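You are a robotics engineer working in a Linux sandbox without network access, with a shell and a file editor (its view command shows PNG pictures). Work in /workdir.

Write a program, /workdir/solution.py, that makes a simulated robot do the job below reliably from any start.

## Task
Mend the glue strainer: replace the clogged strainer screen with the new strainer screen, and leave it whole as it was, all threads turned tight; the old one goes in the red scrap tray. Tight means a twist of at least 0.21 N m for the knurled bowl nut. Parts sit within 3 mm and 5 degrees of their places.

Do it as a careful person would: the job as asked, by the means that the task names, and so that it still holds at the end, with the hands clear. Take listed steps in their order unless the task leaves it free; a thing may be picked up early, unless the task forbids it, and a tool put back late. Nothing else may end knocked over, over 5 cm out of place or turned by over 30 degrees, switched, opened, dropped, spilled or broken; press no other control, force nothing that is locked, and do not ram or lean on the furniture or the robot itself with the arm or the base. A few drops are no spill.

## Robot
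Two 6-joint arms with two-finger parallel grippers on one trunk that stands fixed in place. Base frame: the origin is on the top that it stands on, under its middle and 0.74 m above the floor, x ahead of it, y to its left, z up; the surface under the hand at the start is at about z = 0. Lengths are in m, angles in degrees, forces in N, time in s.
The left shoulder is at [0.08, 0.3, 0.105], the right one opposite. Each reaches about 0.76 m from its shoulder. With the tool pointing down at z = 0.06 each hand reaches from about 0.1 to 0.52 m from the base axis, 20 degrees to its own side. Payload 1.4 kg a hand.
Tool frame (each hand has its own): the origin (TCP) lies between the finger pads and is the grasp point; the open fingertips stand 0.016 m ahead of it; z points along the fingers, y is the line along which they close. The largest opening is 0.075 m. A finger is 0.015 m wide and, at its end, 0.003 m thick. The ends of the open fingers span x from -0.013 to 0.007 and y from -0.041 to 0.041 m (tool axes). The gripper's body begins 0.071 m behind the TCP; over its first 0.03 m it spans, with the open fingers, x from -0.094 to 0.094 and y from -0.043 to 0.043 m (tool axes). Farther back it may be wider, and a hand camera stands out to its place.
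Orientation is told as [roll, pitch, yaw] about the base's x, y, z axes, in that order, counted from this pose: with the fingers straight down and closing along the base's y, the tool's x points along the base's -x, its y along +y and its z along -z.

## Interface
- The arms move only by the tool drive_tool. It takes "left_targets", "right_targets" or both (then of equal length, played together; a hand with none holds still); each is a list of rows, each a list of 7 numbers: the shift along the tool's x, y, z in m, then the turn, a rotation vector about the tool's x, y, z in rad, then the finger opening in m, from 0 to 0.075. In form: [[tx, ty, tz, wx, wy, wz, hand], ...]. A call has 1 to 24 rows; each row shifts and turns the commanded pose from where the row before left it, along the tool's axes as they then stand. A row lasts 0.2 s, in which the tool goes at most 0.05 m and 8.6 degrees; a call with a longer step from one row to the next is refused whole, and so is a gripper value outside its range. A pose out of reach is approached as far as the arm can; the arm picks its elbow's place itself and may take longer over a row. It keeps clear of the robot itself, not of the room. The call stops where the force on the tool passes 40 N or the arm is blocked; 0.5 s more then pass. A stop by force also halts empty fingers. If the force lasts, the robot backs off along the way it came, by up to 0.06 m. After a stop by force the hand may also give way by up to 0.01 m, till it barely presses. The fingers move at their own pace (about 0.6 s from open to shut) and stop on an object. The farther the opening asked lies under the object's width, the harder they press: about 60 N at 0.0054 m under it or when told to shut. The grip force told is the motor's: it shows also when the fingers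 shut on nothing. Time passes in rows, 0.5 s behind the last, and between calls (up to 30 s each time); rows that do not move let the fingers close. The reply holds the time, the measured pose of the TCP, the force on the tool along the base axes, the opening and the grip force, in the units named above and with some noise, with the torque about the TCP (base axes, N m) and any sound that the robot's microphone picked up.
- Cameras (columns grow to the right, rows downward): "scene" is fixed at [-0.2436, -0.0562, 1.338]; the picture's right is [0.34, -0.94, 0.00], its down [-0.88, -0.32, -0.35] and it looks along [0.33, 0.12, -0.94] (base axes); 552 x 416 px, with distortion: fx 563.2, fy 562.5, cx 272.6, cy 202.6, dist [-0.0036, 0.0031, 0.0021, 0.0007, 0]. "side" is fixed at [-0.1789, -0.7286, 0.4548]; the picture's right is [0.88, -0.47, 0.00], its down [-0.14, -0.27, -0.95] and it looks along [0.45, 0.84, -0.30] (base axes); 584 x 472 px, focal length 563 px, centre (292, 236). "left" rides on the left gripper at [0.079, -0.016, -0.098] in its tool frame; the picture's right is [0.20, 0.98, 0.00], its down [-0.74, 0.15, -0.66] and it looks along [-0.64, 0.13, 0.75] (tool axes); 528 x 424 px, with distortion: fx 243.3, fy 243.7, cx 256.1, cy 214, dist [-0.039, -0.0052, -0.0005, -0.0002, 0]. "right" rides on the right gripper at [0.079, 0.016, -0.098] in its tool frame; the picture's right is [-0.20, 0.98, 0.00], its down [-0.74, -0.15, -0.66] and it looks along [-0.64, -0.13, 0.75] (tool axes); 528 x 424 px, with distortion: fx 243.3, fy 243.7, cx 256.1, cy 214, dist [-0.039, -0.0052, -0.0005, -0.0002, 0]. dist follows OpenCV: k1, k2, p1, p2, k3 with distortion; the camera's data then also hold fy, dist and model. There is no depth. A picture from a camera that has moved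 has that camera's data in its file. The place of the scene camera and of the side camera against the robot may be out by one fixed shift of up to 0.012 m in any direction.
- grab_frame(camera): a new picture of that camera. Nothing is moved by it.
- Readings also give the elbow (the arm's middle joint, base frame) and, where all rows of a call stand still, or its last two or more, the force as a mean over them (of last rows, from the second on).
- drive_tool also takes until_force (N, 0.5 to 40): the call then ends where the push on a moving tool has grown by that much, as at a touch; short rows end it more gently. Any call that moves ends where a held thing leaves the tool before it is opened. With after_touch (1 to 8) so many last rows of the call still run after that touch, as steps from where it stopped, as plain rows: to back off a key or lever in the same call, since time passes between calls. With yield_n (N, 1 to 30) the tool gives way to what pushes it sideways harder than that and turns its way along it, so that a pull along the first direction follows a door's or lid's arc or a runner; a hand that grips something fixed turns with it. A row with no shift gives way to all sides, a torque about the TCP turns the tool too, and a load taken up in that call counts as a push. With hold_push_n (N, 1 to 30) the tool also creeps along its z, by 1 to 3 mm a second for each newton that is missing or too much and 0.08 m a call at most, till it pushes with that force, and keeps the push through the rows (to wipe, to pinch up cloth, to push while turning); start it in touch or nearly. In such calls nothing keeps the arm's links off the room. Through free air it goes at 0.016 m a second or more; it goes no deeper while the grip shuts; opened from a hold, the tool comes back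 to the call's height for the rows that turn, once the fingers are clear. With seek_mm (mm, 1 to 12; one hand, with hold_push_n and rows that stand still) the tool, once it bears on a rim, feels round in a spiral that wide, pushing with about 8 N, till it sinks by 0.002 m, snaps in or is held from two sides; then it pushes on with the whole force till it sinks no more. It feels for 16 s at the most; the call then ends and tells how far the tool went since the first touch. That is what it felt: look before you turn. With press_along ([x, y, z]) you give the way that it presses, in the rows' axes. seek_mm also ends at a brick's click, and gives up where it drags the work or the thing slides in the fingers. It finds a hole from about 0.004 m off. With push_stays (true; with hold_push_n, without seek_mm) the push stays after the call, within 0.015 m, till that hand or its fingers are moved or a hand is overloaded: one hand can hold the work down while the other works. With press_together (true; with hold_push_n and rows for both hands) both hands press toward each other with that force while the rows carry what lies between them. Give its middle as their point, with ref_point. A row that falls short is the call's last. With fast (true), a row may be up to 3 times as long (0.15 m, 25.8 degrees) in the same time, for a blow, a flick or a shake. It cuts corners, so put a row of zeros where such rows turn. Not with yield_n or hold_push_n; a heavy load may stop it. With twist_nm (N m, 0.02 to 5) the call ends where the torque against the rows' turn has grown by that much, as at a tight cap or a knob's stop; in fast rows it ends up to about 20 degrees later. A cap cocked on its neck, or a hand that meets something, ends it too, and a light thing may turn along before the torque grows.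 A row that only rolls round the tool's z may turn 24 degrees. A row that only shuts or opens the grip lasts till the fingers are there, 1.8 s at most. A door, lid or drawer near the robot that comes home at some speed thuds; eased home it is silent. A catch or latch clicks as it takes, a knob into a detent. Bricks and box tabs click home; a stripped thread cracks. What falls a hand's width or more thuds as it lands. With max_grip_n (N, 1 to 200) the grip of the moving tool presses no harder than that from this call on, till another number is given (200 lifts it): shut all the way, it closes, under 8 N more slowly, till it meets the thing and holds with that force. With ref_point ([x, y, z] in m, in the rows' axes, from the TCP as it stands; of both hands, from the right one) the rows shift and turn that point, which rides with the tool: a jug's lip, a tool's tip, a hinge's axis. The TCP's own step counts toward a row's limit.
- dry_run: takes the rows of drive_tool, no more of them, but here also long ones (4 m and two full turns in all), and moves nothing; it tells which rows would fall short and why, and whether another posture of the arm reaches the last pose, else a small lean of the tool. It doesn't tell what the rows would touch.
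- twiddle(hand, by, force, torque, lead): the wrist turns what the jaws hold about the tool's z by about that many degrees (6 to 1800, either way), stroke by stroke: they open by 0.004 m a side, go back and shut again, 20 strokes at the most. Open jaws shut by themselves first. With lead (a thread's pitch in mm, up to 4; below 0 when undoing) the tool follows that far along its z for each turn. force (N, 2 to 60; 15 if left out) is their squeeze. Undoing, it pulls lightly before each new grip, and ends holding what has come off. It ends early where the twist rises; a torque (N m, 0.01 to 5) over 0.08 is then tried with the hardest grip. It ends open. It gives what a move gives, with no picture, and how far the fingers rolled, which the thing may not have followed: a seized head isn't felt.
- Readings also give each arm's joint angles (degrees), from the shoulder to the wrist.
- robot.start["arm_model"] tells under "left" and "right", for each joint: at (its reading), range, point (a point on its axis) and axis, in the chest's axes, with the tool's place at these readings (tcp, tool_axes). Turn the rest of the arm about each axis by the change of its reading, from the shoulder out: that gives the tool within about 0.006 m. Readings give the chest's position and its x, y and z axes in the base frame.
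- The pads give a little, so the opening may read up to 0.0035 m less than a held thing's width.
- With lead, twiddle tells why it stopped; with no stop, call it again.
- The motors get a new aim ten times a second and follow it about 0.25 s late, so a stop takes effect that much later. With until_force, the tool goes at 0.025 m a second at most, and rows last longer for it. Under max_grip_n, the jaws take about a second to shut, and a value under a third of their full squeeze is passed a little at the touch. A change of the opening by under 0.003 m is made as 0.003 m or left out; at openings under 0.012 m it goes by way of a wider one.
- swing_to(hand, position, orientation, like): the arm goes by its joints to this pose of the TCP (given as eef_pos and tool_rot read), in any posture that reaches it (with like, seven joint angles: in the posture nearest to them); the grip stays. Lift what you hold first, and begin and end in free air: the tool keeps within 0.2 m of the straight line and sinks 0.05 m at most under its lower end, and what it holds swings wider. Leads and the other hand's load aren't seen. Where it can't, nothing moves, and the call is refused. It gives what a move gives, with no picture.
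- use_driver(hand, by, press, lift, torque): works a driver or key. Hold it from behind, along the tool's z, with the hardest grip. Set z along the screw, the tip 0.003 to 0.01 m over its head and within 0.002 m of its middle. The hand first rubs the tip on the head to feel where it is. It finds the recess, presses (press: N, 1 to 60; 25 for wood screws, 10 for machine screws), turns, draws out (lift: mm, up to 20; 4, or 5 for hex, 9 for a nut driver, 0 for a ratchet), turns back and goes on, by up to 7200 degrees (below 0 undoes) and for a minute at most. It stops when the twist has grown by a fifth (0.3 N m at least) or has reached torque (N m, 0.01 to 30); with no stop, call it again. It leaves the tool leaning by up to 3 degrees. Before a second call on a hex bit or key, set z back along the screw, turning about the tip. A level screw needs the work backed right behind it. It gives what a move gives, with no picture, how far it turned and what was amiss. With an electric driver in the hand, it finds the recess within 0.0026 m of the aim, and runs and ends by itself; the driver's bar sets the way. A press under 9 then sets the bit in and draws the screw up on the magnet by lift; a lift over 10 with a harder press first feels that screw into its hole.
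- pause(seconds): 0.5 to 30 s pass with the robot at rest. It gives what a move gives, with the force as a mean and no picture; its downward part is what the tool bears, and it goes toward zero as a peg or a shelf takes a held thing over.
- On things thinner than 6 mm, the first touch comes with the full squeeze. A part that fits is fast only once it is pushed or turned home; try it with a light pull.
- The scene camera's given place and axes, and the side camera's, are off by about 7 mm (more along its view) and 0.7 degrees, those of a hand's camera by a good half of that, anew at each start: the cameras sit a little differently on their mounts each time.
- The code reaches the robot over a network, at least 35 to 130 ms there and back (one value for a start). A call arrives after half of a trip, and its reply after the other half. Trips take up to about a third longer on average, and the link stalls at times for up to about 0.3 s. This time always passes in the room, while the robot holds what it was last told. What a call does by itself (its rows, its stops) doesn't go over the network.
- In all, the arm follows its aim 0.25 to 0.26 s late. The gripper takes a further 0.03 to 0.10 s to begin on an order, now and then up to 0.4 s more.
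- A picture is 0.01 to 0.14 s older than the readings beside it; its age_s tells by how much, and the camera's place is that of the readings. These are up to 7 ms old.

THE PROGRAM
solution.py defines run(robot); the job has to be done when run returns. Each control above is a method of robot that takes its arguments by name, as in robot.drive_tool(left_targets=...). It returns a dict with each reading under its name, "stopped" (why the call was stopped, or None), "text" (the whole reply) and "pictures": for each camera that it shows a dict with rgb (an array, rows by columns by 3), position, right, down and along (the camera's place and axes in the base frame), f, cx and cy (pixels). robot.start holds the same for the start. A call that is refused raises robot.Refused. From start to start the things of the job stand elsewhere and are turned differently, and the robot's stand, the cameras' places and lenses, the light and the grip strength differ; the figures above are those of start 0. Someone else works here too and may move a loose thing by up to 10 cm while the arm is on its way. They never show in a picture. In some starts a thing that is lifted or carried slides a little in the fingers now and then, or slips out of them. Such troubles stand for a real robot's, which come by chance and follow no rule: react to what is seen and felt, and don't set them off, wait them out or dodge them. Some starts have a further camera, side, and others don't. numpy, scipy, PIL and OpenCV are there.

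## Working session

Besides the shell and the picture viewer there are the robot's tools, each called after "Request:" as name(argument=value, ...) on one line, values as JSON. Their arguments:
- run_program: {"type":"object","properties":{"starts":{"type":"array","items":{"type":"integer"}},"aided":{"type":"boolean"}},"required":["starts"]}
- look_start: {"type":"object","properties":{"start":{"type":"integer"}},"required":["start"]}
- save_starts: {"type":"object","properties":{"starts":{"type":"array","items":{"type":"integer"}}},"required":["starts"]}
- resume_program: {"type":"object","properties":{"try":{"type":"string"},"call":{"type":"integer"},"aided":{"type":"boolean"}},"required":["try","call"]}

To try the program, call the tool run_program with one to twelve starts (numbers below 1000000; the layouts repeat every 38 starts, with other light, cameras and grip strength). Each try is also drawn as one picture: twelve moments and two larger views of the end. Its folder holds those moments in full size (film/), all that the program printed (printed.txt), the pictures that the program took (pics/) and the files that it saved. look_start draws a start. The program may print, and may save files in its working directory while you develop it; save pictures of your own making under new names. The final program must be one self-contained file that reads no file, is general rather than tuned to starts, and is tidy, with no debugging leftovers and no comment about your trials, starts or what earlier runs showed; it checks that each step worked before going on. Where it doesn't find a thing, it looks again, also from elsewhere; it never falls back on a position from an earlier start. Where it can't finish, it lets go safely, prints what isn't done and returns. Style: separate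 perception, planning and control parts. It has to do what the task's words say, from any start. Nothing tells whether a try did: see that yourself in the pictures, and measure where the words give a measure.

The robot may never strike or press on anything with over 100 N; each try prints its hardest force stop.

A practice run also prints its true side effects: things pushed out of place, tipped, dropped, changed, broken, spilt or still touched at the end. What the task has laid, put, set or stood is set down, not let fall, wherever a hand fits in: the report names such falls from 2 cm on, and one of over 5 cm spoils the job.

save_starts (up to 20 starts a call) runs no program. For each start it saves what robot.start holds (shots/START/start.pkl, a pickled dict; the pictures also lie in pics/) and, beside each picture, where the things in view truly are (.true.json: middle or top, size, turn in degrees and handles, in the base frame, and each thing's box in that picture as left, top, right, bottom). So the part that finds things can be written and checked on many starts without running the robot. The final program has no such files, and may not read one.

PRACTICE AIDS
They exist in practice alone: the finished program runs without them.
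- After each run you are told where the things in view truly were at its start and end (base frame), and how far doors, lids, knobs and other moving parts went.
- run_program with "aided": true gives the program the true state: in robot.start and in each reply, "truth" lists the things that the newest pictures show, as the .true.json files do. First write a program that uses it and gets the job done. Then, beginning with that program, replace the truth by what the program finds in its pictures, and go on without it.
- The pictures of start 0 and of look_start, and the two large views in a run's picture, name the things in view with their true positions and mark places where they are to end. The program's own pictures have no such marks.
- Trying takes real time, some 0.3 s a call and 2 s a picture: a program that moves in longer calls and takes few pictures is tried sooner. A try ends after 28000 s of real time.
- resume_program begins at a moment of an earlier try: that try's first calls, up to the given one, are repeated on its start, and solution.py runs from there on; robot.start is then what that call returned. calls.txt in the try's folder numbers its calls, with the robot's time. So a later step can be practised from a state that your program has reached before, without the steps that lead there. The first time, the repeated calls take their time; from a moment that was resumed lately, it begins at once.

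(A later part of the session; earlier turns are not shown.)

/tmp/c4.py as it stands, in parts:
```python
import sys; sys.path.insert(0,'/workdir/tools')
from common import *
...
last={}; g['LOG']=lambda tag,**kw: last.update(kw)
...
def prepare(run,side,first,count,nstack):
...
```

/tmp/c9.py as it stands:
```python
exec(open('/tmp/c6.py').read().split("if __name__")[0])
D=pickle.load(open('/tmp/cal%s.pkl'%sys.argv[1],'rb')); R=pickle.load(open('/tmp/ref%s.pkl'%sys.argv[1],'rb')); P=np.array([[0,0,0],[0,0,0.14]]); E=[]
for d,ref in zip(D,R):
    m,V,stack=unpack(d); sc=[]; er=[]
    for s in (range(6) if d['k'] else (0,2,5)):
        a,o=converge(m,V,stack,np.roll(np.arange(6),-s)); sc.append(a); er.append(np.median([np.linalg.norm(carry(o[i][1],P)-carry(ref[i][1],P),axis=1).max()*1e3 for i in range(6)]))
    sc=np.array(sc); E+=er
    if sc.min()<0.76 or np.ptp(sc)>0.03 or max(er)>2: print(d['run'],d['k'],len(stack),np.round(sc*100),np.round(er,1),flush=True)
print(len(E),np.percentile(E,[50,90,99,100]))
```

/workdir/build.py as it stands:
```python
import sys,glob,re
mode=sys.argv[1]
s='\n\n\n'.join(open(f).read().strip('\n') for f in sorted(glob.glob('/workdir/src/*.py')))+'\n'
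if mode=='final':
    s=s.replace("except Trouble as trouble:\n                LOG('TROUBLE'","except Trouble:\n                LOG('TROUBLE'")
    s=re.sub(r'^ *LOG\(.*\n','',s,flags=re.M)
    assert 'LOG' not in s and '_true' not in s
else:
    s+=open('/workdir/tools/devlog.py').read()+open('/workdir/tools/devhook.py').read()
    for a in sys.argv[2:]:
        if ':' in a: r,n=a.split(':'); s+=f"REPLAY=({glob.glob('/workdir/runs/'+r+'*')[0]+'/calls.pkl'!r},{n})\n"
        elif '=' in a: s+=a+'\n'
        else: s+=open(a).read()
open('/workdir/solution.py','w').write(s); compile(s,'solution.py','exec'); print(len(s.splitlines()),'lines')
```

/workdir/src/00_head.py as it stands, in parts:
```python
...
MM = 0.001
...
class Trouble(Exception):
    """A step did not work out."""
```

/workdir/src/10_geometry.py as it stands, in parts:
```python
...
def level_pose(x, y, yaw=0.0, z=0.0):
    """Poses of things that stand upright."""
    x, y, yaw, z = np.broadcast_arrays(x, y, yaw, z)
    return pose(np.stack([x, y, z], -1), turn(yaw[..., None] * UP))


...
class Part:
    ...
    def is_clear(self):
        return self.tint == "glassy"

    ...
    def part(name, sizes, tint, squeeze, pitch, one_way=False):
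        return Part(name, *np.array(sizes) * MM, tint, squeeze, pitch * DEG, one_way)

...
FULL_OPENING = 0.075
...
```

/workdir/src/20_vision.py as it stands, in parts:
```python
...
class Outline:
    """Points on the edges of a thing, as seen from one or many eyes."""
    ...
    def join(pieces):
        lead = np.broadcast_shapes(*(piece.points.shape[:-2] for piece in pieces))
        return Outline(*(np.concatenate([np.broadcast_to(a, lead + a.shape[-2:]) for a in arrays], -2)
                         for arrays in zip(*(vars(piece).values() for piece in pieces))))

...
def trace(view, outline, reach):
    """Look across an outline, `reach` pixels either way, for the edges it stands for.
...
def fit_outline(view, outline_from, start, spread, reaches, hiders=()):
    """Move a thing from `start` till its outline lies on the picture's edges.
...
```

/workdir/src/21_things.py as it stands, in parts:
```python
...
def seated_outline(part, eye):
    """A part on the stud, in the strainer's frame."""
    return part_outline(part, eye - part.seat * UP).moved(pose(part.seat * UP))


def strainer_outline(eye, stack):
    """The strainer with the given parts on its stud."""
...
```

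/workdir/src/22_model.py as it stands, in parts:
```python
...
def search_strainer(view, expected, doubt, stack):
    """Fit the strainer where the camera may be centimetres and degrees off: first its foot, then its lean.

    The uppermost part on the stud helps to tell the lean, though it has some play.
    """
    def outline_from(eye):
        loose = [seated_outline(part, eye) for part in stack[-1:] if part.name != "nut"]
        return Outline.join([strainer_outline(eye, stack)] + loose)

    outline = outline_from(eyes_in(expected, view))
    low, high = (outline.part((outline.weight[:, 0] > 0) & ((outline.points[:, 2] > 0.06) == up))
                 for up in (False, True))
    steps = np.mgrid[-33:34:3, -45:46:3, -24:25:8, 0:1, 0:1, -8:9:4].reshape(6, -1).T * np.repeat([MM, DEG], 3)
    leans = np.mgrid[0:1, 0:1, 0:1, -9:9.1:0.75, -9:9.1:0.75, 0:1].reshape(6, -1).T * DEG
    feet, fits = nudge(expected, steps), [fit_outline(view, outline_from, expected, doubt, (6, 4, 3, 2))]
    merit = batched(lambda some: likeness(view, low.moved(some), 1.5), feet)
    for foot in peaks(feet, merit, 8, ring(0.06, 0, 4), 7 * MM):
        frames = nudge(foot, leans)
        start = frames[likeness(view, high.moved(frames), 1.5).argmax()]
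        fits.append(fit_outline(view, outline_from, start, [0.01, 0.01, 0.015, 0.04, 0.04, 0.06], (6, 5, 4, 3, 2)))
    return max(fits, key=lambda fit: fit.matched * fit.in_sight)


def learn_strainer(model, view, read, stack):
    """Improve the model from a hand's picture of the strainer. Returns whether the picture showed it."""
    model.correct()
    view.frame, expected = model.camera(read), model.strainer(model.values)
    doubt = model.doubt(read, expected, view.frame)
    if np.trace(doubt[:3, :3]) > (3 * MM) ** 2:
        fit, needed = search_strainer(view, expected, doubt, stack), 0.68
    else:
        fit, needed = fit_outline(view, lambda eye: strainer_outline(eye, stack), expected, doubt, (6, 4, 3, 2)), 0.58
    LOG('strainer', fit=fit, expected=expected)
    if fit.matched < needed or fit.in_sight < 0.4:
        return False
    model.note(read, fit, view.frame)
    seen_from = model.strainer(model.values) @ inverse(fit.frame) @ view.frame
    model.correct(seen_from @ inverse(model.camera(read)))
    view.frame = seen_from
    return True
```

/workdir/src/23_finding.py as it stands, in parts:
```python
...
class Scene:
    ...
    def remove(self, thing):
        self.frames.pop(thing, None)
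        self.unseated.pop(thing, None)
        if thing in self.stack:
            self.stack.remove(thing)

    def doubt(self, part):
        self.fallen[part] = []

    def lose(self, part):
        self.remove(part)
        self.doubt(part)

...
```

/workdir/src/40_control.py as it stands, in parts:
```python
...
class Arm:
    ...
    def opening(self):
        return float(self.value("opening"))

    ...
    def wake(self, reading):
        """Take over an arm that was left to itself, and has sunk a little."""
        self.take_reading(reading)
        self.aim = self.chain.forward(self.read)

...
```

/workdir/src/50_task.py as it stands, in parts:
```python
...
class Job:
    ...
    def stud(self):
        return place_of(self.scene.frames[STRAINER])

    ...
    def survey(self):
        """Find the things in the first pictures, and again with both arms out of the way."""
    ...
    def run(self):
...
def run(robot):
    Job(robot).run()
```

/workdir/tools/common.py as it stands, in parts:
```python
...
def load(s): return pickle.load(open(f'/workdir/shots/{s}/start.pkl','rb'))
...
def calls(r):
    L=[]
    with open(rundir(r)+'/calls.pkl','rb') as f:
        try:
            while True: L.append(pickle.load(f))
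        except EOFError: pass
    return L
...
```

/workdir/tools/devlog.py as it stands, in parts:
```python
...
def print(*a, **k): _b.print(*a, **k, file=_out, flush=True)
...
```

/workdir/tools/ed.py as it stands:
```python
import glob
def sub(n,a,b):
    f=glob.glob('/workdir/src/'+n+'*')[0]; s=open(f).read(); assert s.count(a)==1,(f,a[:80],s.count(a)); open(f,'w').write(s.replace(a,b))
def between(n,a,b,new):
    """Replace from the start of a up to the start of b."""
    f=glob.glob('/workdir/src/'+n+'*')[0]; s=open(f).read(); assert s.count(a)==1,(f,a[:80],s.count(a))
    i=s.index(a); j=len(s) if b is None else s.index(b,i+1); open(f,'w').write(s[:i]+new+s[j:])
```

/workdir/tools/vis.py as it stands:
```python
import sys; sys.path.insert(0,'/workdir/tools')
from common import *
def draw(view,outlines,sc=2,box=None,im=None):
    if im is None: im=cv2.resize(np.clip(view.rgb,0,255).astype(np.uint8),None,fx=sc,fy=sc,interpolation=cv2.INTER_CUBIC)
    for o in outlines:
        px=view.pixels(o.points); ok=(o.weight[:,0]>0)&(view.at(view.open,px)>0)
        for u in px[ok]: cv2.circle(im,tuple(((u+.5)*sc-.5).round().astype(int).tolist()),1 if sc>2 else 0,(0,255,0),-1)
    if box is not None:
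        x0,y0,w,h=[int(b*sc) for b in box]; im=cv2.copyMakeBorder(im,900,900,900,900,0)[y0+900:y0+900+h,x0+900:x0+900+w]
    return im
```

```bash
cd /workdir && export OMP_NUM_THREADS=1; cat > /tmp/e4.py <<'EOF'
import sys; sys.path.insert(0,'/workdir/tools')
from ed import *
sub('22','''"""Fit the strainer where the camera may be centimetres and degrees off: first its foot, then its lean.

    The uppermost part on the stud helps to tell the lean, though it has some play.
    """
    def outline_from(eye):
        loose = [seated_outline(part, eye) for part in stack[-1:] if part.name != "nut"]
        return Outline.join([strainer_outline(eye, stack)] + loose)
''','''"""The strainer's pose where the camera may be centimetres and degrees off: first its foot, then its lean.

    The uppermost part that shows well helps to tell the lean, though it may have some play on the stud.
    """
    def outline_from(eye):
        helpers = [part for part in stack if not part.is_clear()][-1:]
        return Outline.join([strainer_outline(eye, stack)]
                            + [seated_outline(part, eye) for part in helpers if part.name != "nut"])
''')
sub('22','''    return max(fits, key=lambda fit: fit.matched * fit.in_sight)
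''','''    return max(fits, key=lambda fit: fit.matched * fit.in_sight).frame
''')
sub('22','''    if np.trace(doubt[:3, :3]) > (3 * MM) ** 2:
        fit, needed = search_strainer(view, expected, doubt, stack), 0.68
    else:
        fit, needed = fit_outline(view, lambda eye: strainer_outline(eye, stack), expected, doubt, (6, 4, 3, 2)), 0.58
''','''    fit_from = partial(fit_outline, view, partial(strainer_outline, stack=stack))
    if np.trace(doubt[:3, :3]) > (3 * MM) ** 2:
        fit, needed = fit_from(search_strainer(view, expected, doubt, stack), model.UNEXPLAINED, (2,)), 0.68
    else:
        fit, needed = fit_from(expected, doubt, (6, 4, 3, 2)), 0.58
''')
EOF
python /tmp/e4.py; cat > /tmp/c10.py <<'EOF'
exec(open('/tmp/c4.py').read().split("if __name__")[0])
model,V,stack=prepare('026_start103','left',207,12,3)
for v,q in V: print(learn_strainer(model,v,q,stack),'%.2f'%last['fit'].matched,end=' ')
EOF
python /tmp/c10.py; time (python /tmp/c9.py 0 & python /tmp/c9.py 1; wait)
```

```text
True 0.82 True 0.89 True 0.86 True 0.89 True 0.90 True 0.82 True 0.92 True 0.95 True 0.89 True 0.87 True 0.85 True 0.85 195 [0.1 0.3 1.4 1.8]
207 [0.1 0.4 0.8 1.5]
real	8m46.984s
user	15m22.156s
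sys	1m0.315s
```

```bash
cd /workdir && export OMP_NUM_THREADS=1; cat > tools/x_resume.py <<'EOF'

# ---- dev: survey from a log, then go on from a hand-made state
_STATE = {}
def _run(robot):
    import pickle
    L = []
    with open('/workdir/runs/%s/calls.pkl' % _STATE['run'], 'rb') as f:
        try:
            while True: L.append(pickle.load(f))
        except EOFError: pass
    now = robot.start; robot.start = L[0][2]; robot._replay = L[1:60]
    job = Job(robot); job.survey(); robot._replay = []; job.survey = lambda: None
    scene = job.scene; parts = {p.name: p for p in scene.stack + [scene.new_screen]}
    for name, xy in _STATE['aside'].items():
        scene.remove(parts[name]); scene.frames[parts[name]] = level_pose(*xy)
    scene.lose(parts[_STATE['lost']]); job.turns_out = 6; job.stack_is_sure = False
    for arm in job.arms:
        arm.wake(now); arm.jaws = round(arm.opening(), 4) if arm is job.at_work else FULL_OPENING
    advance, count = job.advance, [0]
    def limited():
        count[0] += 1
        if count[0] > _STATE['stages']: job.setbacks = 99; raise Trouble('enough')
        advance()
    job.advance = limited
    job.run()
EOF
sed -n '116,122p' runs/026_start104/calls.txt; sed -n '173,179p' runs/026_start102/calls.txt; python build.py dev tools/x_resume.py "_STATE.update(run='026_start104',aside=dict(nut=(0.296,0.054)),lost='collar',stages=4)" 2>&1 | tail -1; sed -i "s/if ':' in a: r,n/if re.fullmatch(r'[\\\\w]+:\\\\d+',a): r,n/" build.py; grep -n fullmatch build.py
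```

```text
116 253.2 s grab_frame
117 253.3 s grab_frame
118 256.8 s pause
119 256.9 s grab_frame
120 256.9 s grab_frame
121 258.1 s drive_tool
122 259.6 s drive_tool
173 354.7 s grab_frame
174 354.8 s grab_frame
175 358.4 s pause
176 358.4 s grab_frame
177 358.5 s grab_frame
178 359.7 s drive_tool
179 361.0 s drive_tool
2680 lines
11:        if re.fullmatch(r'[\w]+:\d+',a): r,n=a.split(':'); s+=f"REPLAY=({glob.glob('/workdir/runs/'+r+'*')[0]+'/calls.pkl'!r},{n})\n"
```

```bash
cd /workdir && ls && cat build.py && cat tools/x_resume.py && ls runs | tail -30 && wc -l src/*
```

```text
build.py
exp1.py
exp2.py
exp3.py
exp4.py
exp5.py
exp6.py
exp7.py
exp8.py
exp9.py
old
pics
runs
shots
solution.py
src
start0
tools
view
import sys,glob,re
mode=sys.argv[1]
s='\n\n\n'.join(open(f).read().strip('\n') for f in sorted(glob.glob('/workdir/src/*.py')))+'\n'
if mode=='final':
    s=s.replace("except Trouble as trouble:\n                LOG('TROUBLE'","except Trouble:\n                LOG('TROUBLE'")
    s=re.sub(r'^ *LOG\(.*\n','',s,flags=re.M)
    assert 'LOG' not in s and '_true' not in s
else:
    s+=open('/workdir/tools/devlog.py').read()+open('/workdir/tools/devhook.py').read()
    for a in sys.argv[2:]:
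        if re.fullmatch(r'[\w]+:\d+',a): r,n=a.split(':'); s+=f"REPLAY=({glob.glob('/workdir/runs/'+r+'*')[0]+'/calls.pkl'!r},{n})\n"
        elif '=' in a: s+=a+'\n'
        else: s+=open(a).read()
open('/workdir/solution.py','w').write(s); compile(s,'solution.py','exec'); print(len(s.splitlines()),'lines')

# ---- dev: survey from a log, then go on from a hand-made state
_STATE = {}
def _run(robot):
    import pickle
    L = []
    with open('/workdir/runs/%s/calls.pkl' % _STATE['run'], 'rb') as f:
        try:
            while True: L.append(pickle.load(f))
        except EOFError: pass
    now = robot.start; robot.start = L[0][2]; robot._replay = L[1:60]
    job = Job(robot); job.survey(); robot._replay = []; job.survey = lambda: None
    scene = job.scene; parts = {p.name: p for p in scene.stack + [scene.new_screen]}
    for name, xy in _STATE['aside'].items():
        scene.remove(parts[name]); scene.frames[parts[name]] = level_pose(*xy)
    scene.lose(parts[_STATE['lost']]); job.turns_out = 6; job.stack_is_sure = False
    for arm in job.arms:
        arm.wake(now); arm.jaws = round(arm.opening(), 4) if arm is job.at_work else FULL_OPENING
    advance, count = job.advance, [0]
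    def limited():
        count[0] += 1
        if count[0] > _STATE['stages']: job.setbacks = 99; raise Trouble('enough')
        advance()
    job.advance = limited
    job.run()
023_start85
023_start86
023_start87
023_start88
024_start0
024_start1
025_start100
025_start89
025_start90
025_start91
025_start92
025_start93
025_start94
025_start95
025_start96
025_start97
025_start98
025_start99
026_start101
026_start102
026_start103
026_start104
026_start105
026_start106
026_start107
026_start108
026_start109
026_start110
026_start111
026_start114
    28 src/00_head.py
   343 src/10_geometry.py
   272 src/20_vision.py
   218 src/21_things.py
   142 src/22_model.py
   316 src/23_finding.py
   292 src/30_planning.py
   176 src/40_control.py
   782 src/50_task.py
  2569 total
```

```bash
cd /workdir && cat src/50_task.py
```

```text
# ======================================================================================
# Task
# ======================================================================================

ASIDE, SCRAP, STUD_SEAT = "aside", "into the tray", "onto the stud"
MOST_STAGES, MOST_SETBACKS = 100, 10
PRESS = 5 * MM          # how far the command goes beyond a seat; the soft joints make a few newtons of it
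TRIAL_SHIFTS = np.array([(0, 0), (-2, 0), (2, 0), (0, 2), (0, -2), (-4, 0), (4, 0)]) * MM    # along and across the hand
TWIST_STOP, TWIST_PROOF = 0.35, 0.40    # N m; well over what the nut needs, as the joints' friction shows in them


@dataclass
class Grip:
    """A way to take a part."""
    arm: Arm
    part: Part
    tilt: float
    in_hand: np.ndarray
    heading: float
    opening: float
    room: float
    tool: np.ndarray    # the hand's pose as it shuts

    def resembles(self, other):
        """From 0 to 1, how much this is the same grip at the same place."""
        difference = step_between(self.tool, other.tool) / np.repeat([0.03, 40 * DEG], 3)
        return np.exp(-difference @ difference) * (self.arm is other.arm and self.part is other.part)


class Job:
    def __init__(self, robot):
        self.robot, self.scene = robot, Scene()
        self.arms = [Arm(robot, side) for side in SIDES]    # the one nearer the strainer comes first, once known
        self.cameras = Cameras(robot, self.arms)
        self.at_work = None         # the arm that is not resting
        self.way_back = None        # the pose straight above its hand while that is down among things
        self.calibrated = []
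        self.old_screen, *kept = self.scene.stack
        self.wanted, self.nut = [self.scene.new_screen] + kept, kept[-1]
        self.turns_out = 0.0        # how far the nut has been turned off its seat
        self.tight = False          # whether it has been tightened anew
        self.dropped = set()        # parts that have slipped out and not been taken up since
        self.stack_is_sure = True   # whether nothing has gone wrong since what is on the stud was last checked
        self.setbacks = 0           # since a part last reached its goal
        self.grips_tried = []       # likewise
        self.puts_tried = 0         # since a part was last taken

    # ---- getting about

    def stud(self):
        return place_of(self.scene.frames[STRAINER])

    def other(self, arm):
        return self.arms[1 - self.arms.index(arm)]

    def nearest_arm(self, place):
        return min(self.arms, key=lambda arm: np.linalg.norm(place[:2] - arm.chain.base))

    def space(self, arm, opening, without=(), load=np.empty((0, 4))):
        """Where the arm is free to be while the other one rests."""
        other = self.other(arm)
        solids = arm_capsules(other.model.body, other.at_rest) + [foot_guard(each.chain) for each in self.arms]
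        return Space(arm.model, self.scene.solids(without) + self.scene.unsafe() + solids, opening, load)

    def free_space(self, arm):
        if arm.load is None:
            return self.space(arm, arm.opening())
        return self.space(arm, arm.opening(), load=part_spheres(arm.load, arm.in_hand))

    def travel(self, arm, goal):
        """Go round everything to a posture or a tool pose."""
        space = self.free_space(arm)
        goal = space.chain.solve(goal) if goal.ndim == 2 else goal
        if not np.isfinite(goal).all():
            raise Trouble("a pose is out of reach")
        for margin in (MARGIN, MARGIN / 2, MARGIN / 4):
            route = space.route(arm.joints(), goal, margin)
            if route is not None:
                LOG('travel', arm=arm, route=route, margin=margin)
                return arm.follow(route)
        raise Trouble("there is no free way")

    def come_over(self, arm, tool):
        self.travel(arm, tool)
        self.way_back = tool

    def back_out(self, arm, pace=0.012):
        """Go back up the way the hand came, as far as the arm reaches."""
        if self.way_back is None:
            return
        tools = nudge(arm.tool(), np.outer(np.linspace(1, 0.1, 10), step_between(arm.tool(), self.way_back)))
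        space = self.free_space(arm)
        q = space.chain.solve(tools, arm.joints())
        tools = tools[np.isfinite(q).all(1) & (space.slack(q) > -2 * DEG)]
        if len(tools):
            arm.slide(tools[0], pace)
        self.way_back = None

    def rest(self, arm):
        posture = resting_posture(self.free_space(arm))
        self.travel(arm, posture)
        arm.at_rest = posture

    def employ(self, arm):
        """Make this the arm at work, with the other one resting."""
        other = self.other(arm)
        if self.at_work is arm:
            other.wake(arm.reading)
        if self.at_work is other or place_of(other.tool())[2] < 0.15:
            self.rest(other)
            arm.wake(other.reading)
        self.at_work = arm

    # ---- looking

    def survey(self):
        """Find the things in the first pictures, and again with both arms out of the way."""
        scene, pictures, names = self.scene, self.robot.start["pictures"], self.cameras.fixed_names
        views = [[self.cameras.fixed(name, pictures[name])] for name in names]
        hands = [View(pictures[side]) for side in SIDES]
        self.search(LEAFLET, views + [hands])
        self.search(STRAINER, views)
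        for arm in self.arms:
            arm.wake(self.other(arm).reading)
            self.rest(arm)
        self.at_work = self.arms[-1]
        views = [first + [self.cameras.fixed(name)] for first, name in zip(views, names)]
        for thing in (LEAFLET, STRAINER, TRAY, scene.new_screen):
            self.search(thing, views)
        if STRAINER not in scene.frames:
            self.find(STRAINER, pose())
        scene.pin_strainer(views[0][-1])
        for arm in self.arms:
            arm.model.anchor = scene.frames[STRAINER]
        self.arms = [self.nearest_arm(self.stud()), self.other(self.nearest_arm(self.stud()))]
        self.calibrate(self.arms[0])
        if TRAY not in scene.frames:
            self.find(TRAY, pose())
        if scene.new_screen not in scene.frames:
            scene.doubt(scene.new_screen)

    def search(self, thing, groups):
        """Look for a thing in one group of pictures after the other."""
        return any(self.scene.search(views, thing) for views in groups)

    def calibrate(self, arm):
        """Learn how the arm truly stands, from its camera's view of its fingers and of the strainer."""
        self.employ(arm)
        if arm in self.calibrated:
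            return
        points = self.stud() + np.outer([0.0, 0.15], UP)
        tried, good = [], 0
        while good < 6:
            if len(tried) == 12:
                raise Trouble(f"the {arm.side} hand's camera does not make out the strainer")
            self.travel(arm, self.viewpoint(arm, points, MARGIN if good else 0.05, tried))
            for opening in () if tried else (FULL_OPENING, 0.045, 0.025, FULL_OPENING):
                arm.set_jaws(opening)
                learn_fingers(arm.model, self.cameras.bare(arm), arm.opening())
            tried.append(arm.joints())
            good += learn_strainer(arm.model, self.cameras.hand(arm), arm.read, self.scene.stack)
        self.calibrated.append(arm)

    def viewpoint(self, arm, points, margin, tried=(), hiders=(), unlike=np.inf):
        """A posture from which the hand sees the points: a near one, that differs from those tried by `unlike`."""
        for share in (1, 0.7):
            postures = viewpoints(self.free_space(arm), points, share * margin, hiders)
            if len(postures):
                effort = np.linalg.norm(postures - arm.joints(), axis=1)
                novelty = np.linalg.norm(postures[:, None] - tried, axis=2).min(1) if tried else 0
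                LOG('viewpoints', n=len(postures))
                return postures[(np.minimum(novelty, unlike) - 0.2 * effort).argmax()]
        raise Trouble("there is no place to look from")

    def loose_things(self):
        return [thing for thing in self.scene.frames if thing is not STRAINER and self.scene.knows(thing)]

    def watch(self):
        """See from the scene camera whether someone has moved something. Returns the things that show."""
        view, frames, seen = self.cameras.fixed("scene"), self.scene.frames, []
        for thing in self.loose_things():
            was = frames[thing]
            seen += [thing] * self.scene.track(view, thing)
            if apart(frames[thing], was) < 12 * MM:
                frames[thing] = was
        return seen

    def look(self, arm, at_stud=False):
        """Take a picture with the hand; learn from it how the load sits and where the stud is."""
        view = self.cameras.hand(arm)
        if arm.load is not None:
            self.check_load(arm, view)
        if at_stud:
            learn_strainer(arm.model, view, arm.read, self.scene.stack)
        LOG('look', arm=arm, view=view, job=self)
        return view

    def check_load(self, arm, view):
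        if not arm.holds(arm.load):
            raise Trouble(f"the {arm.load.name} has slipped out of the fingers")
        camera, view.frame = view.frame, arm.model.true_mount()
        sighting = sight_in_hand(view, arm.load, arm.in_hand, GRIP_POINT)
        LOG('held', before=arm.in_hand, best=sighting)
        if sighting.matched > 0.5:
            arm.in_hand = sighting.frame
        view.leave_out(arm.load.body[0].moved(arm.in_hand).corners())
        view.frame = camera

    def look_down(self, arm):
        """Bring up to date where the things round the hand are. Returns those seen, and those missed."""
        view, scene = self.look(arm), self.scene
        near = [thing for thing in self.loose_things()
                if thing is not LEAFLET and apart(scene.frames[thing], arm.tool()) < 0.2]
        seen = [thing for thing in near if scene.track(view, thing)]
        return seen, [thing for thing in near if thing not in seen and not scene.hides(view, thing)]

    def look_at(self, frame, tried=()):
        """Take a picture of what is round a spot on the top, with a hand in a posture unlike those tried."""
        arm, spot = self.at_work, place_of(frame) + 0.02 * UP
        if arm.load is None and np.linalg.norm(spot[:2] - arm.chain.base) > 0.45:
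            arm = self.nearest_arm(spot)
        if self.calibrated:
            self.calibrate(arm)
        self.employ(arm)
        points = spot + np.vstack([np.outer([0, 0.065], UP), ring(0.04, -0.02)])
        margin, hiders = MARGIN if self.calibrated else 0.05, self.scene.solids(self.scene.fallen)
        self.travel(arm, self.viewpoint(arm, points, margin, tried, hiders, 70 * DEG))
        return self.look(arm)

    def pose_on_stud(self, part):
        """How a part sits on the stud as seen from two sides, or None if it is not there."""
        arm, tried, views = self.arms[0], [], []
        self.calibrate(arm)
        for _ in range(2):
            self.travel(arm, self.viewpoint(arm, self.stud() + np.outer([0.0, 0.15], UP), MARGIN, tried))
            tried.append(arm.joints())
            views.append(self.look(arm, at_stud=True))
        return self.scene.pose_on_stud(views, part)

    def find(self, thing, start):
        """Look for a thing with the hands: where the fixed cameras see something like it, then all round `start`."""
        scene = self.scene
        scene.remove(thing)
        self.rest(self.at_work)
        hints = [sighting for name in self.cameras.fixed_names
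                 for sighting in scene.sightings_anywhere(self.cameras.fixed(name), thing) if sighting.merit() > 0.9]
        hints.sort(key=Sighting.merit, reverse=True)
        spots = grid((0.0, 0.45), (-0.5, 0.51), 0.05)
        spots = spots[np.min([solid.distance(place_of(spots)) for solid in scene.solids()], 0) > 0.02]
        spots = [hint.frame for hint in hints] + sorted(spots, key=partial(apart, start))
        while spots:
            spot = spots.pop(0)
            with suppress(Trouble):
                if scene.search([self.look_at(spot)], thing) and self.confirm(thing):
                    return
                spots = [other for other in spots if apart(other, spot) > 0.08]
            scene.remove(thing)
        self.setbacks += MOST_SETBACKS // 3
        raise Trouble(f"the {thing.name} is nowhere to be seen")

    def confirm(self, thing):
        """Whether a thing shows when the hand looks straight at it; a fallen part has to from three sides."""
        scene, tried, misses = self.scene, [], 0
        if thing in scene.fallen:
            scene.doubt(thing)
        while misses < 2 and len(tried) < 7:
            view = self.look_at(scene.frames[thing], tried)
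            tried.append(self.at_work.joints())
            if not scene.track(view, thing):
                misses += 1
            elif thing not in scene.fallen or len(scene.fallen[thing]) == 3:
                return True
        return False

    def recover(self, part):
        """Find out where and how a part rests that is lost or in doubt."""
        scene, start = self.scene, self.at_work.tool()
        if part not in scene.frames or not self.confirm(part):
            scene.remove(part)
            frame = self.pose_on_stud(part) if len(scene.stack) <= self.level(part) else None
            if frame is None:
                self.find(part, start)
            else:
                part.tilt, scene.unseated[part], self.stack_is_sure = STANDING, frame, True
                scene.stack.append(part)
        LOG('NOTE', what=f'found {part.name} tilt {part.tilt / DEG} at {place_of(self.scene.frame(part)) * 1e3} yaw {yaw_of(self.scene.frame(part)) / DEG:.0f} true {_true(part.name)}')
        del scene.fallen[part]

    # ---- taking hold

    def goal_place(self, part, goal):
        if goal is SCRAP:
            return place_of(self.scene.frames[TRAY]) + TRAY_FLOOR * UP
        return self.stud() + part.seat * UP

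    def work_space(self, arm, part, on_stud, opening=None):
        """Where the hand is free to be while it takes a part or puts it down."""
        return self.space(arm, opening or opening_for(part), [part] + self.scene.stack * on_stud)

    def heading_at(self, arm, part, in_hand, goal):
        """The best heading for putting a part at its goal, and the room that it leaves."""
        place, on_stud = self.goal_place(part, goal)[None], goal is STUD_SEAT
        if on_stud and (part.tilt != STANDING or not sees_stud(pitch_of(in_hand), 4 * DEG)):
            return 0.0, -1.0
        headings, room = best_headings(self.work_space(arm, part, on_stud), place, in_hand, hover_height(on_stud),
                                       arm.chain.bearing(place)[:, None] + HEADINGS)
        return headings[0], room[0]

    def grips(self, part, play):
        """For each arm and lean, the grip on a part that leaves most room."""
        askew, on_stud, opening = self.scene.askew(part), part in self.scene.stack, opening_for(part, play)
< truncated lines 312-469 >
...      if TRAY not in seen:
                self.way_back = None
                self.find(TRAY, arm.tool())
            if TRAY not in seen or np.linalg.norm(self.goal_place(part, SCRAP) - place) > 0.02:
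                raise Trouble("the tray is not where it was")
            place = self.goal_place(part, SCRAP)
        space = self.space(arm, opening_for(part), load=part_spheres(part, arm.in_hand))
        if space.room(tool_for(place, heading, arm.in_hand)[None]) < (0 if in_tray else ENOUGH):
            raise Trouble("the place is not free")
        self.lower(arm, place, heading)
        scene.frames[part] = level_pose(*arm.load_frame()[:2, 3], heading, place[2])
        self.let_go(arm)
        self.way_back = raised(arm.tool(), clear_height(part, arm.in_hand))
        tipped, part.tilt = part.tilt != STANDING, resting_tilt(part.tilt)
        self.back_out(arm)
        if part in self.look_down(arm)[1] or tipped:
            scene.doubt(part)

    def put_aside(self, arm, goal=ASIDE):
        """Let the load wait on the top, on its way to a goal; nearer to standing if it is not and the grip allows."""
        part, target = arm.load, self.goal_place(arm.load, goal)
        tilts = dict.fromkeys([part.tilt, *put_tilts(part, arm.in_hand, np.arange(0, 20, 4) * DEG)])
        for tilt in sorted(tilts, key=lambda tilt: abs(resting_tilt(tilt))):
            held, in_hand = part.tilted(tilt), retilted(part, arm.in_hand, tilt)
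            space = self.space(arm, opening_for(part), load=part_spheres(held, in_hand))
            found = parking_place(space, self.scene.bare_places(), held, in_hand, target,
                                  self.nearest_arm(target).chain.base)
            if found is not None:
                LOG('NOTE', what=f'aside {part.name} tilt {part.tilt / DEG:.0f} -> {tilt / DEG:.0f} pitch {pitch_of(in_hand) / DEG:.0f} at {found[0] * 1e3}') if part.tilt or tilt else None
                part.tilt, arm.in_hand = tilt, in_hand
                return self.set_down(arm, *found)
        raise Trouble(f"there is no place for the {part.name}")

    def over_stud(self, arm, heading, height, aside=(0, 0)):
        """The tool pose that holds the load on the stud's axis with its underside at a height."""
        return tool_for(self.stud() + [*aside, height], heading, arm.in_hand)

    def load_height(self, arm):
        return place_of(arm.load_frame())[2]

    def take_aim(self, arm):
        """Look at the load and the stud."""
        self.look(arm, at_stud=True)
        if not is_firm(arm.load, arm.in_hand):
            raise Trouble(f"the {arm.load.name} has slid in the fingers")

    def thread_on(self, arm, heading, rest):
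        """Bring the load over the stud and down to the height `rest`, or at least past its entry."""
        part = arm.load
        self.come_over(arm, self.over_stud(arm, heading, hover_height(True)))
        self.take_aim(arm)
        arm.settle(self.over_stud(arm, heading, hover_height(True)), 1.5 * MM)
        for along, across in TRIAL_SHIFTS:
            aside = (turn(heading * UP) @ [along, across, 0])[:2]
            if part.entry < STUD_TOP:
                arm.slide(self.over_stud(arm, heading, part.entry + 12 * MM), 0.008)
                self.take_aim(arm)
            for height in (8, 5.5, 3):
                arm.close_in(self.over_stud(arm, heading, part.entry + height * MM, aside))
                if height == 8:
                    self.take_aim(arm)
            if self.load_height(arm) > part.entry + 8 * MM:
                raise Trouble(f"the {part.name} meets something too early")
            LOG('entry', arm=arm, job=self)
            arm.close_in(self.over_stud(arm, heading, max(part.entry - 9 * MM, rest - PRESS), aside), 0.003)
            LOG('entered', arm=arm, job=self)
            if self.load_height(arm) < max(part.entry - 5 * MM, rest + 2 * MM):
                return
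            LOG('NOTE', what='did not enter')
            arm.slide(self.over_stud(arm, heading, part.entry + 12 * MM))
        raise Trouble(f"the {part.name} does not go onto the stud")

    def put_on_stud(self, arm, heading):
        part = arm.load
        if part is self.nut:
            self.start_thread(arm, heading)
        else:
            self.thread_on(arm, heading, part.seat)
            arm.slide(self.over_stud(arm, heading, part.seat - PRESS), 0.005)
            self.look(arm)
            LOG('seated', arm=arm, job=self)
            if self.load_height(arm) > part.seat + 3 * MM:
                raise Trouble(f"the {part.name} does not go down to its seat")
        self.let_go(arm)
        self.scene.stack.append(part)

    # ---- the nut

    def nut_height(self):
        return self.nut.seat + THREAD_PITCH * np.clip(self.turns_out, 0, THREAD_TURNS)

    def stroke(self, arm, in_hand, start, end, press=0.0, **options):
        """Turn the hand round the stud from one heading to another, along the thread if it holds the nut."""
        u = np.linspace(0, 1, int(abs(end - start) / (7.8 * DEG)) + 2)[1:]
        before = self.nut_height()
        self.turns_out += (end - start) / (2 * np.pi) * (arm.load is not None)
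        heights = before + (self.nut_height() - before) * u - press
        return arm.sweep(tool_for(self.stud() + np.outer(heights, UP), start + (end - start) * u, in_hand), **options)

    def hand_heading(self, arm, near):
        return near + wrap(yaw_of(arm.tool()) + np.pi - near)

    def regrip(self, arm, in_hand, start, end):
        """Open, turn the hand back and shut it on the nut again."""
        arm.set_jaws(opening_for(self.nut))
        arm.load = None
        hindrance = self.stroke(arm, in_hand, start, end)
        if hindrance:
            raise Trouble(f"the hand was held up: {hindrance}")
        place = self.stud() + self.nut_height() * UP
        arm.settle(tool_for(place, end, in_hand), 1.5 * MM, 2)
        self.shut_on(arm, self.nut, pose(place))

    def lifts(self, arm, in_hand, heading):
        """Whether the nut follows a light pull."""
        before, place = self.load_height(arm), self.stud() + self.nut_height() * UP
        arm.slide(tool_for(place + 9 * MM * UP, heading, in_hand), 0.004)
        LOG('pull', rise=self.load_height(arm) - before, arm=arm)
        if self.load_height(arm) - before > 4 * MM:
            return True
        arm.slide(tool_for(place, heading, in_hand))
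        return False

    def strokes(self, arm, in_hand, middle):
        first, last = stroke_headings(self.work_space(arm, self.nut, True), self.stud(), self.nut, in_hand, middle)
        LOG('strokes', first=(first - middle) / DEG, last=(last - middle) / DEG)
        if last - first < 40 * DEG:
            raise Trouble("there is no room to turn the nut")
        return first, last

    def reach_nut(self, grip):
        grip.arm.slide(tool_for(self.stud() + self.nut_height() * UP, grip.heading, grip.in_hand))
        self.look(grip.arm, at_stud=True)
        return self.strokes(grip.arm, grip.in_hand, grip.heading)

    def unscrew(self, grip):
        arm, in_hand, heading = grip.arm, grip.in_hand, grip.heading
        first, last = self.reach_nut(grip)
        if self.turns_out > THREAD_TURNS - 0.5:
            self.regrip(arm, in_hand, heading, heading)
            if self.lifts(arm, in_hand, heading):
                return
        while self.turns_out < 2 * THREAD_TURNS:
            self.regrip(arm, in_hand, heading, first)
            heading = first
            for end in [grip.heading, last] if self.turns_out > THREAD_TURNS - 0.5 else [last]:
                hindrance = self.stroke(arm, in_hand, heading, end)
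                LOG('undo', turns=self.turns_out, arm=arm, stop=hindrance)
                if hindrance:
                    raise Trouble(f"the nut does not turn: {hindrance}")
                heading = end
                if end == grip.heading and self.lifts(arm, in_hand, heading):
                    return
        raise Trouble("the nut does not come off")

    def start_thread(self, arm, heading):
        """Set the nut on the stud and turn it till the thread holds it."""
        self.turns_out = THREAD_TURNS
        first, _ = self.strokes(arm, arm.in_hand, heading)
        self.thread_on(arm, heading, self.nut_height())
        end = max(first + 10 * DEG, heading - 70 * DEG)
        self.stroke(arm, arm.in_hand, heading, end, 4 * MM, twist_nm=TWIST_STOP)
        LOG('screw', turns=self.turns_out, arm=arm)
        if self.lifts(arm, arm.in_hand, self.hand_heading(arm, end)):
            self.back_out(arm)
            self.put_aside(arm, STUD_SEAT)
            self.scene.doubt(self.nut)
            raise Trouble("the thread does not take the nut")

    def is_tight(self, arm):
        """Whether the nut stands the twist that it has to."""
        return any(arm.twist(-1.5 * DEG) > TWIST_PROOF for _ in range(8))

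    def tighten(self):
        grip = self.choose_grip(self.nut, ASIDE)
        arm, in_hand, heading = grip.arm, grip.in_hand, grip.heading
        self.calibrate(arm)
        arm.set_jaws(grip.opening)
        self.come_over(arm, tool_for(self.stud() + (hover_height(True) + 0.012) * UP, heading, in_hand))
        self.look(arm, at_stud=True)
        first, last = self.reach_nut(grip)
        while self.turns_out > -THREAD_TURNS:
            self.regrip(arm, in_hand, heading, last)
            hindrance = self.stroke(arm, in_hand, last, first, 3 * MM, twist_nm=TWIST_STOP)
            LOG('screw', turns=self.turns_out, arm=arm, stop=hindrance)
            if hindrance and self.is_tight(arm):
                LOG('tight', arm=arm)
                self.let_go(arm)
                if self.turns_out > THREAD_TURNS / 3:
                    self.scene.unseated[self.nut] = raised(self.scene.frames[STRAINER], self.nut_height())
                    raise Trouble("the nut has jammed above its seat")
                self.tight = True
                return
            heading = self.hand_heading(arm, (first + last) / 2)
            self.turns_out += (heading - first) / (2 * np.pi)
        raise Trouble("the nut does not come tight")

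    # ---- the order of the work

    def level(self, part):
        """How many parts belong below it on the stud."""
        return 0 if part is self.old_screen else self.wanted.index(part)

    def next_part(self):
        """The part that has to be dealt with next, or None if all are where they belong."""
        scene, old = self.scene, self.old_screen
        if self.at_work.load is not None:
            return self.at_work.load
        if scene.fallen:
            return next(iter(scene.fallen))
        if scene.unseated or scene.stack != self.wanted[:len(scene.stack)]:
            return scene.stack[-1]
        if (not scene.in_tray(old) or old in self.dropped) and self.goal_of(old) is SCRAP:
            return old
        return next((part for part in self.wanted if part not in scene.stack), None)

    def goal_of(self, part):
        if part is self.old_screen:
            return ASIDE if any(map(self.scene.in_tray, self.wanted)) else SCRAP
        below = [other for other in self.scene.stack if other is not part]
        return STUD_SEAT if below == self.wanted[:self.level(part)] else ASIDE

    def put(self, arm, goal):
        """Put the load at its goal, or where it can be taken with a better grip. Returns whether it got there."""
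        part, self.puts_tried = arm.load, self.puts_tried + 1
        heading, room = (None, -1) if goal is ASIDE else self.heading_at(arm, part, arm.in_hand, goal)
        if room < ENOUGH or (goal is STUD_SEAT and (self.puts_tried > 2 or not is_firm(part, arm.in_hand))):
            self.put_aside(arm, goal)
            return goal is ASIDE
        if goal is SCRAP:
            self.set_down(arm, self.goal_place(part, SCRAP), heading, in_tray=True)
        else:
            self.put_on_stud(arm, heading)
        return True

    def advance(self):
        """Do the next stage of the work."""
        part, scene = self.next_part(), self.scene
        LOG('STEP', part=part and (part.name + ' ' + self.goal_of(part)))
        if part is None:
            self.tighten()
            self.leave()
            if self.old_screen not in self.watch():
                scene.doubt(self.old_screen)
        elif part is self.at_work.load:
            if self.put(self.at_work, self.goal_of(part)):
                self.setbacks, self.grips_tried = 0, []
        elif not scene.knows(part):
            self.recover(part)
        elif not self.stack_is_sure:
            self.check_stack()
        else:
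            self.take(part, self.goal_of(part))

    def come_clear(self):
        """Bring the hand up from among the things, open unless it carries a part."""
        arm = self.at_work
        if arm.load is not None and arm.load not in self.scene.stack and not arm.holds(arm.load):
            LOG('DROP', part=arm.load, arm=arm)
            self.scene.lose(arm.load)
            self.dropped.add(arm.load)
            arm.load = None
        if arm.load in self.scene.stack or (arm.load is None and arm.jaws == 0):
            arm.set_jaws(max(arm.opening() + 0.015, 0.05))
            arm.load = None
        self.back_out(arm)

    def undone(self):
        """What is left of the job."""
        left = [] if self.scene.in_tray(self.old_screen) else ["the clogged screen is not in the scrap tray"]
        left += [f"the {part.name} is not in its place" for part in self.wanted
                 if part not in self.scene.stack or part in self.scene.unseated]
        return left + ([] if self.tight else ["the nut has not been tightened"])

    def work(self):
        self.survey()
        for _ in range(MOST_STAGES):
            if not self.undone():
                return
            try:
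                self.advance()
            except Trouble as trouble:
                LOG('TROUBLE', what=str(trouble))
                self.setbacks, self.stack_is_sure = self.setbacks + 1, False
                if self.setbacks > MOST_SETBACKS // 2:
                    self.dropped.clear()
                if self.setbacks > MOST_SETBACKS:
                    raise
            with suppress(Trouble):
                self.come_clear()
        raise Trouble("the work does not get on")

    def leave(self):
        """Put down what is held, and take the hands away."""
        arm = self.at_work
        for _ in range(3 if arm else 0):
            with suppress(Trouble):
                self.come_clear()
                if arm.load is not None:
                    self.put_aside(arm)
                return self.rest(arm)

    def run(self):
        try:
            self.work()
            print("Done: the strainer has its new screen and is tight; the old screen is in the tray.")
        except Trouble as trouble:
            print(f"Stopped: {trouble}. Not done:", "; ".join(self.undone()))
        finally:
            self.leave()


def run(robot):
    Job(robot).run()
```

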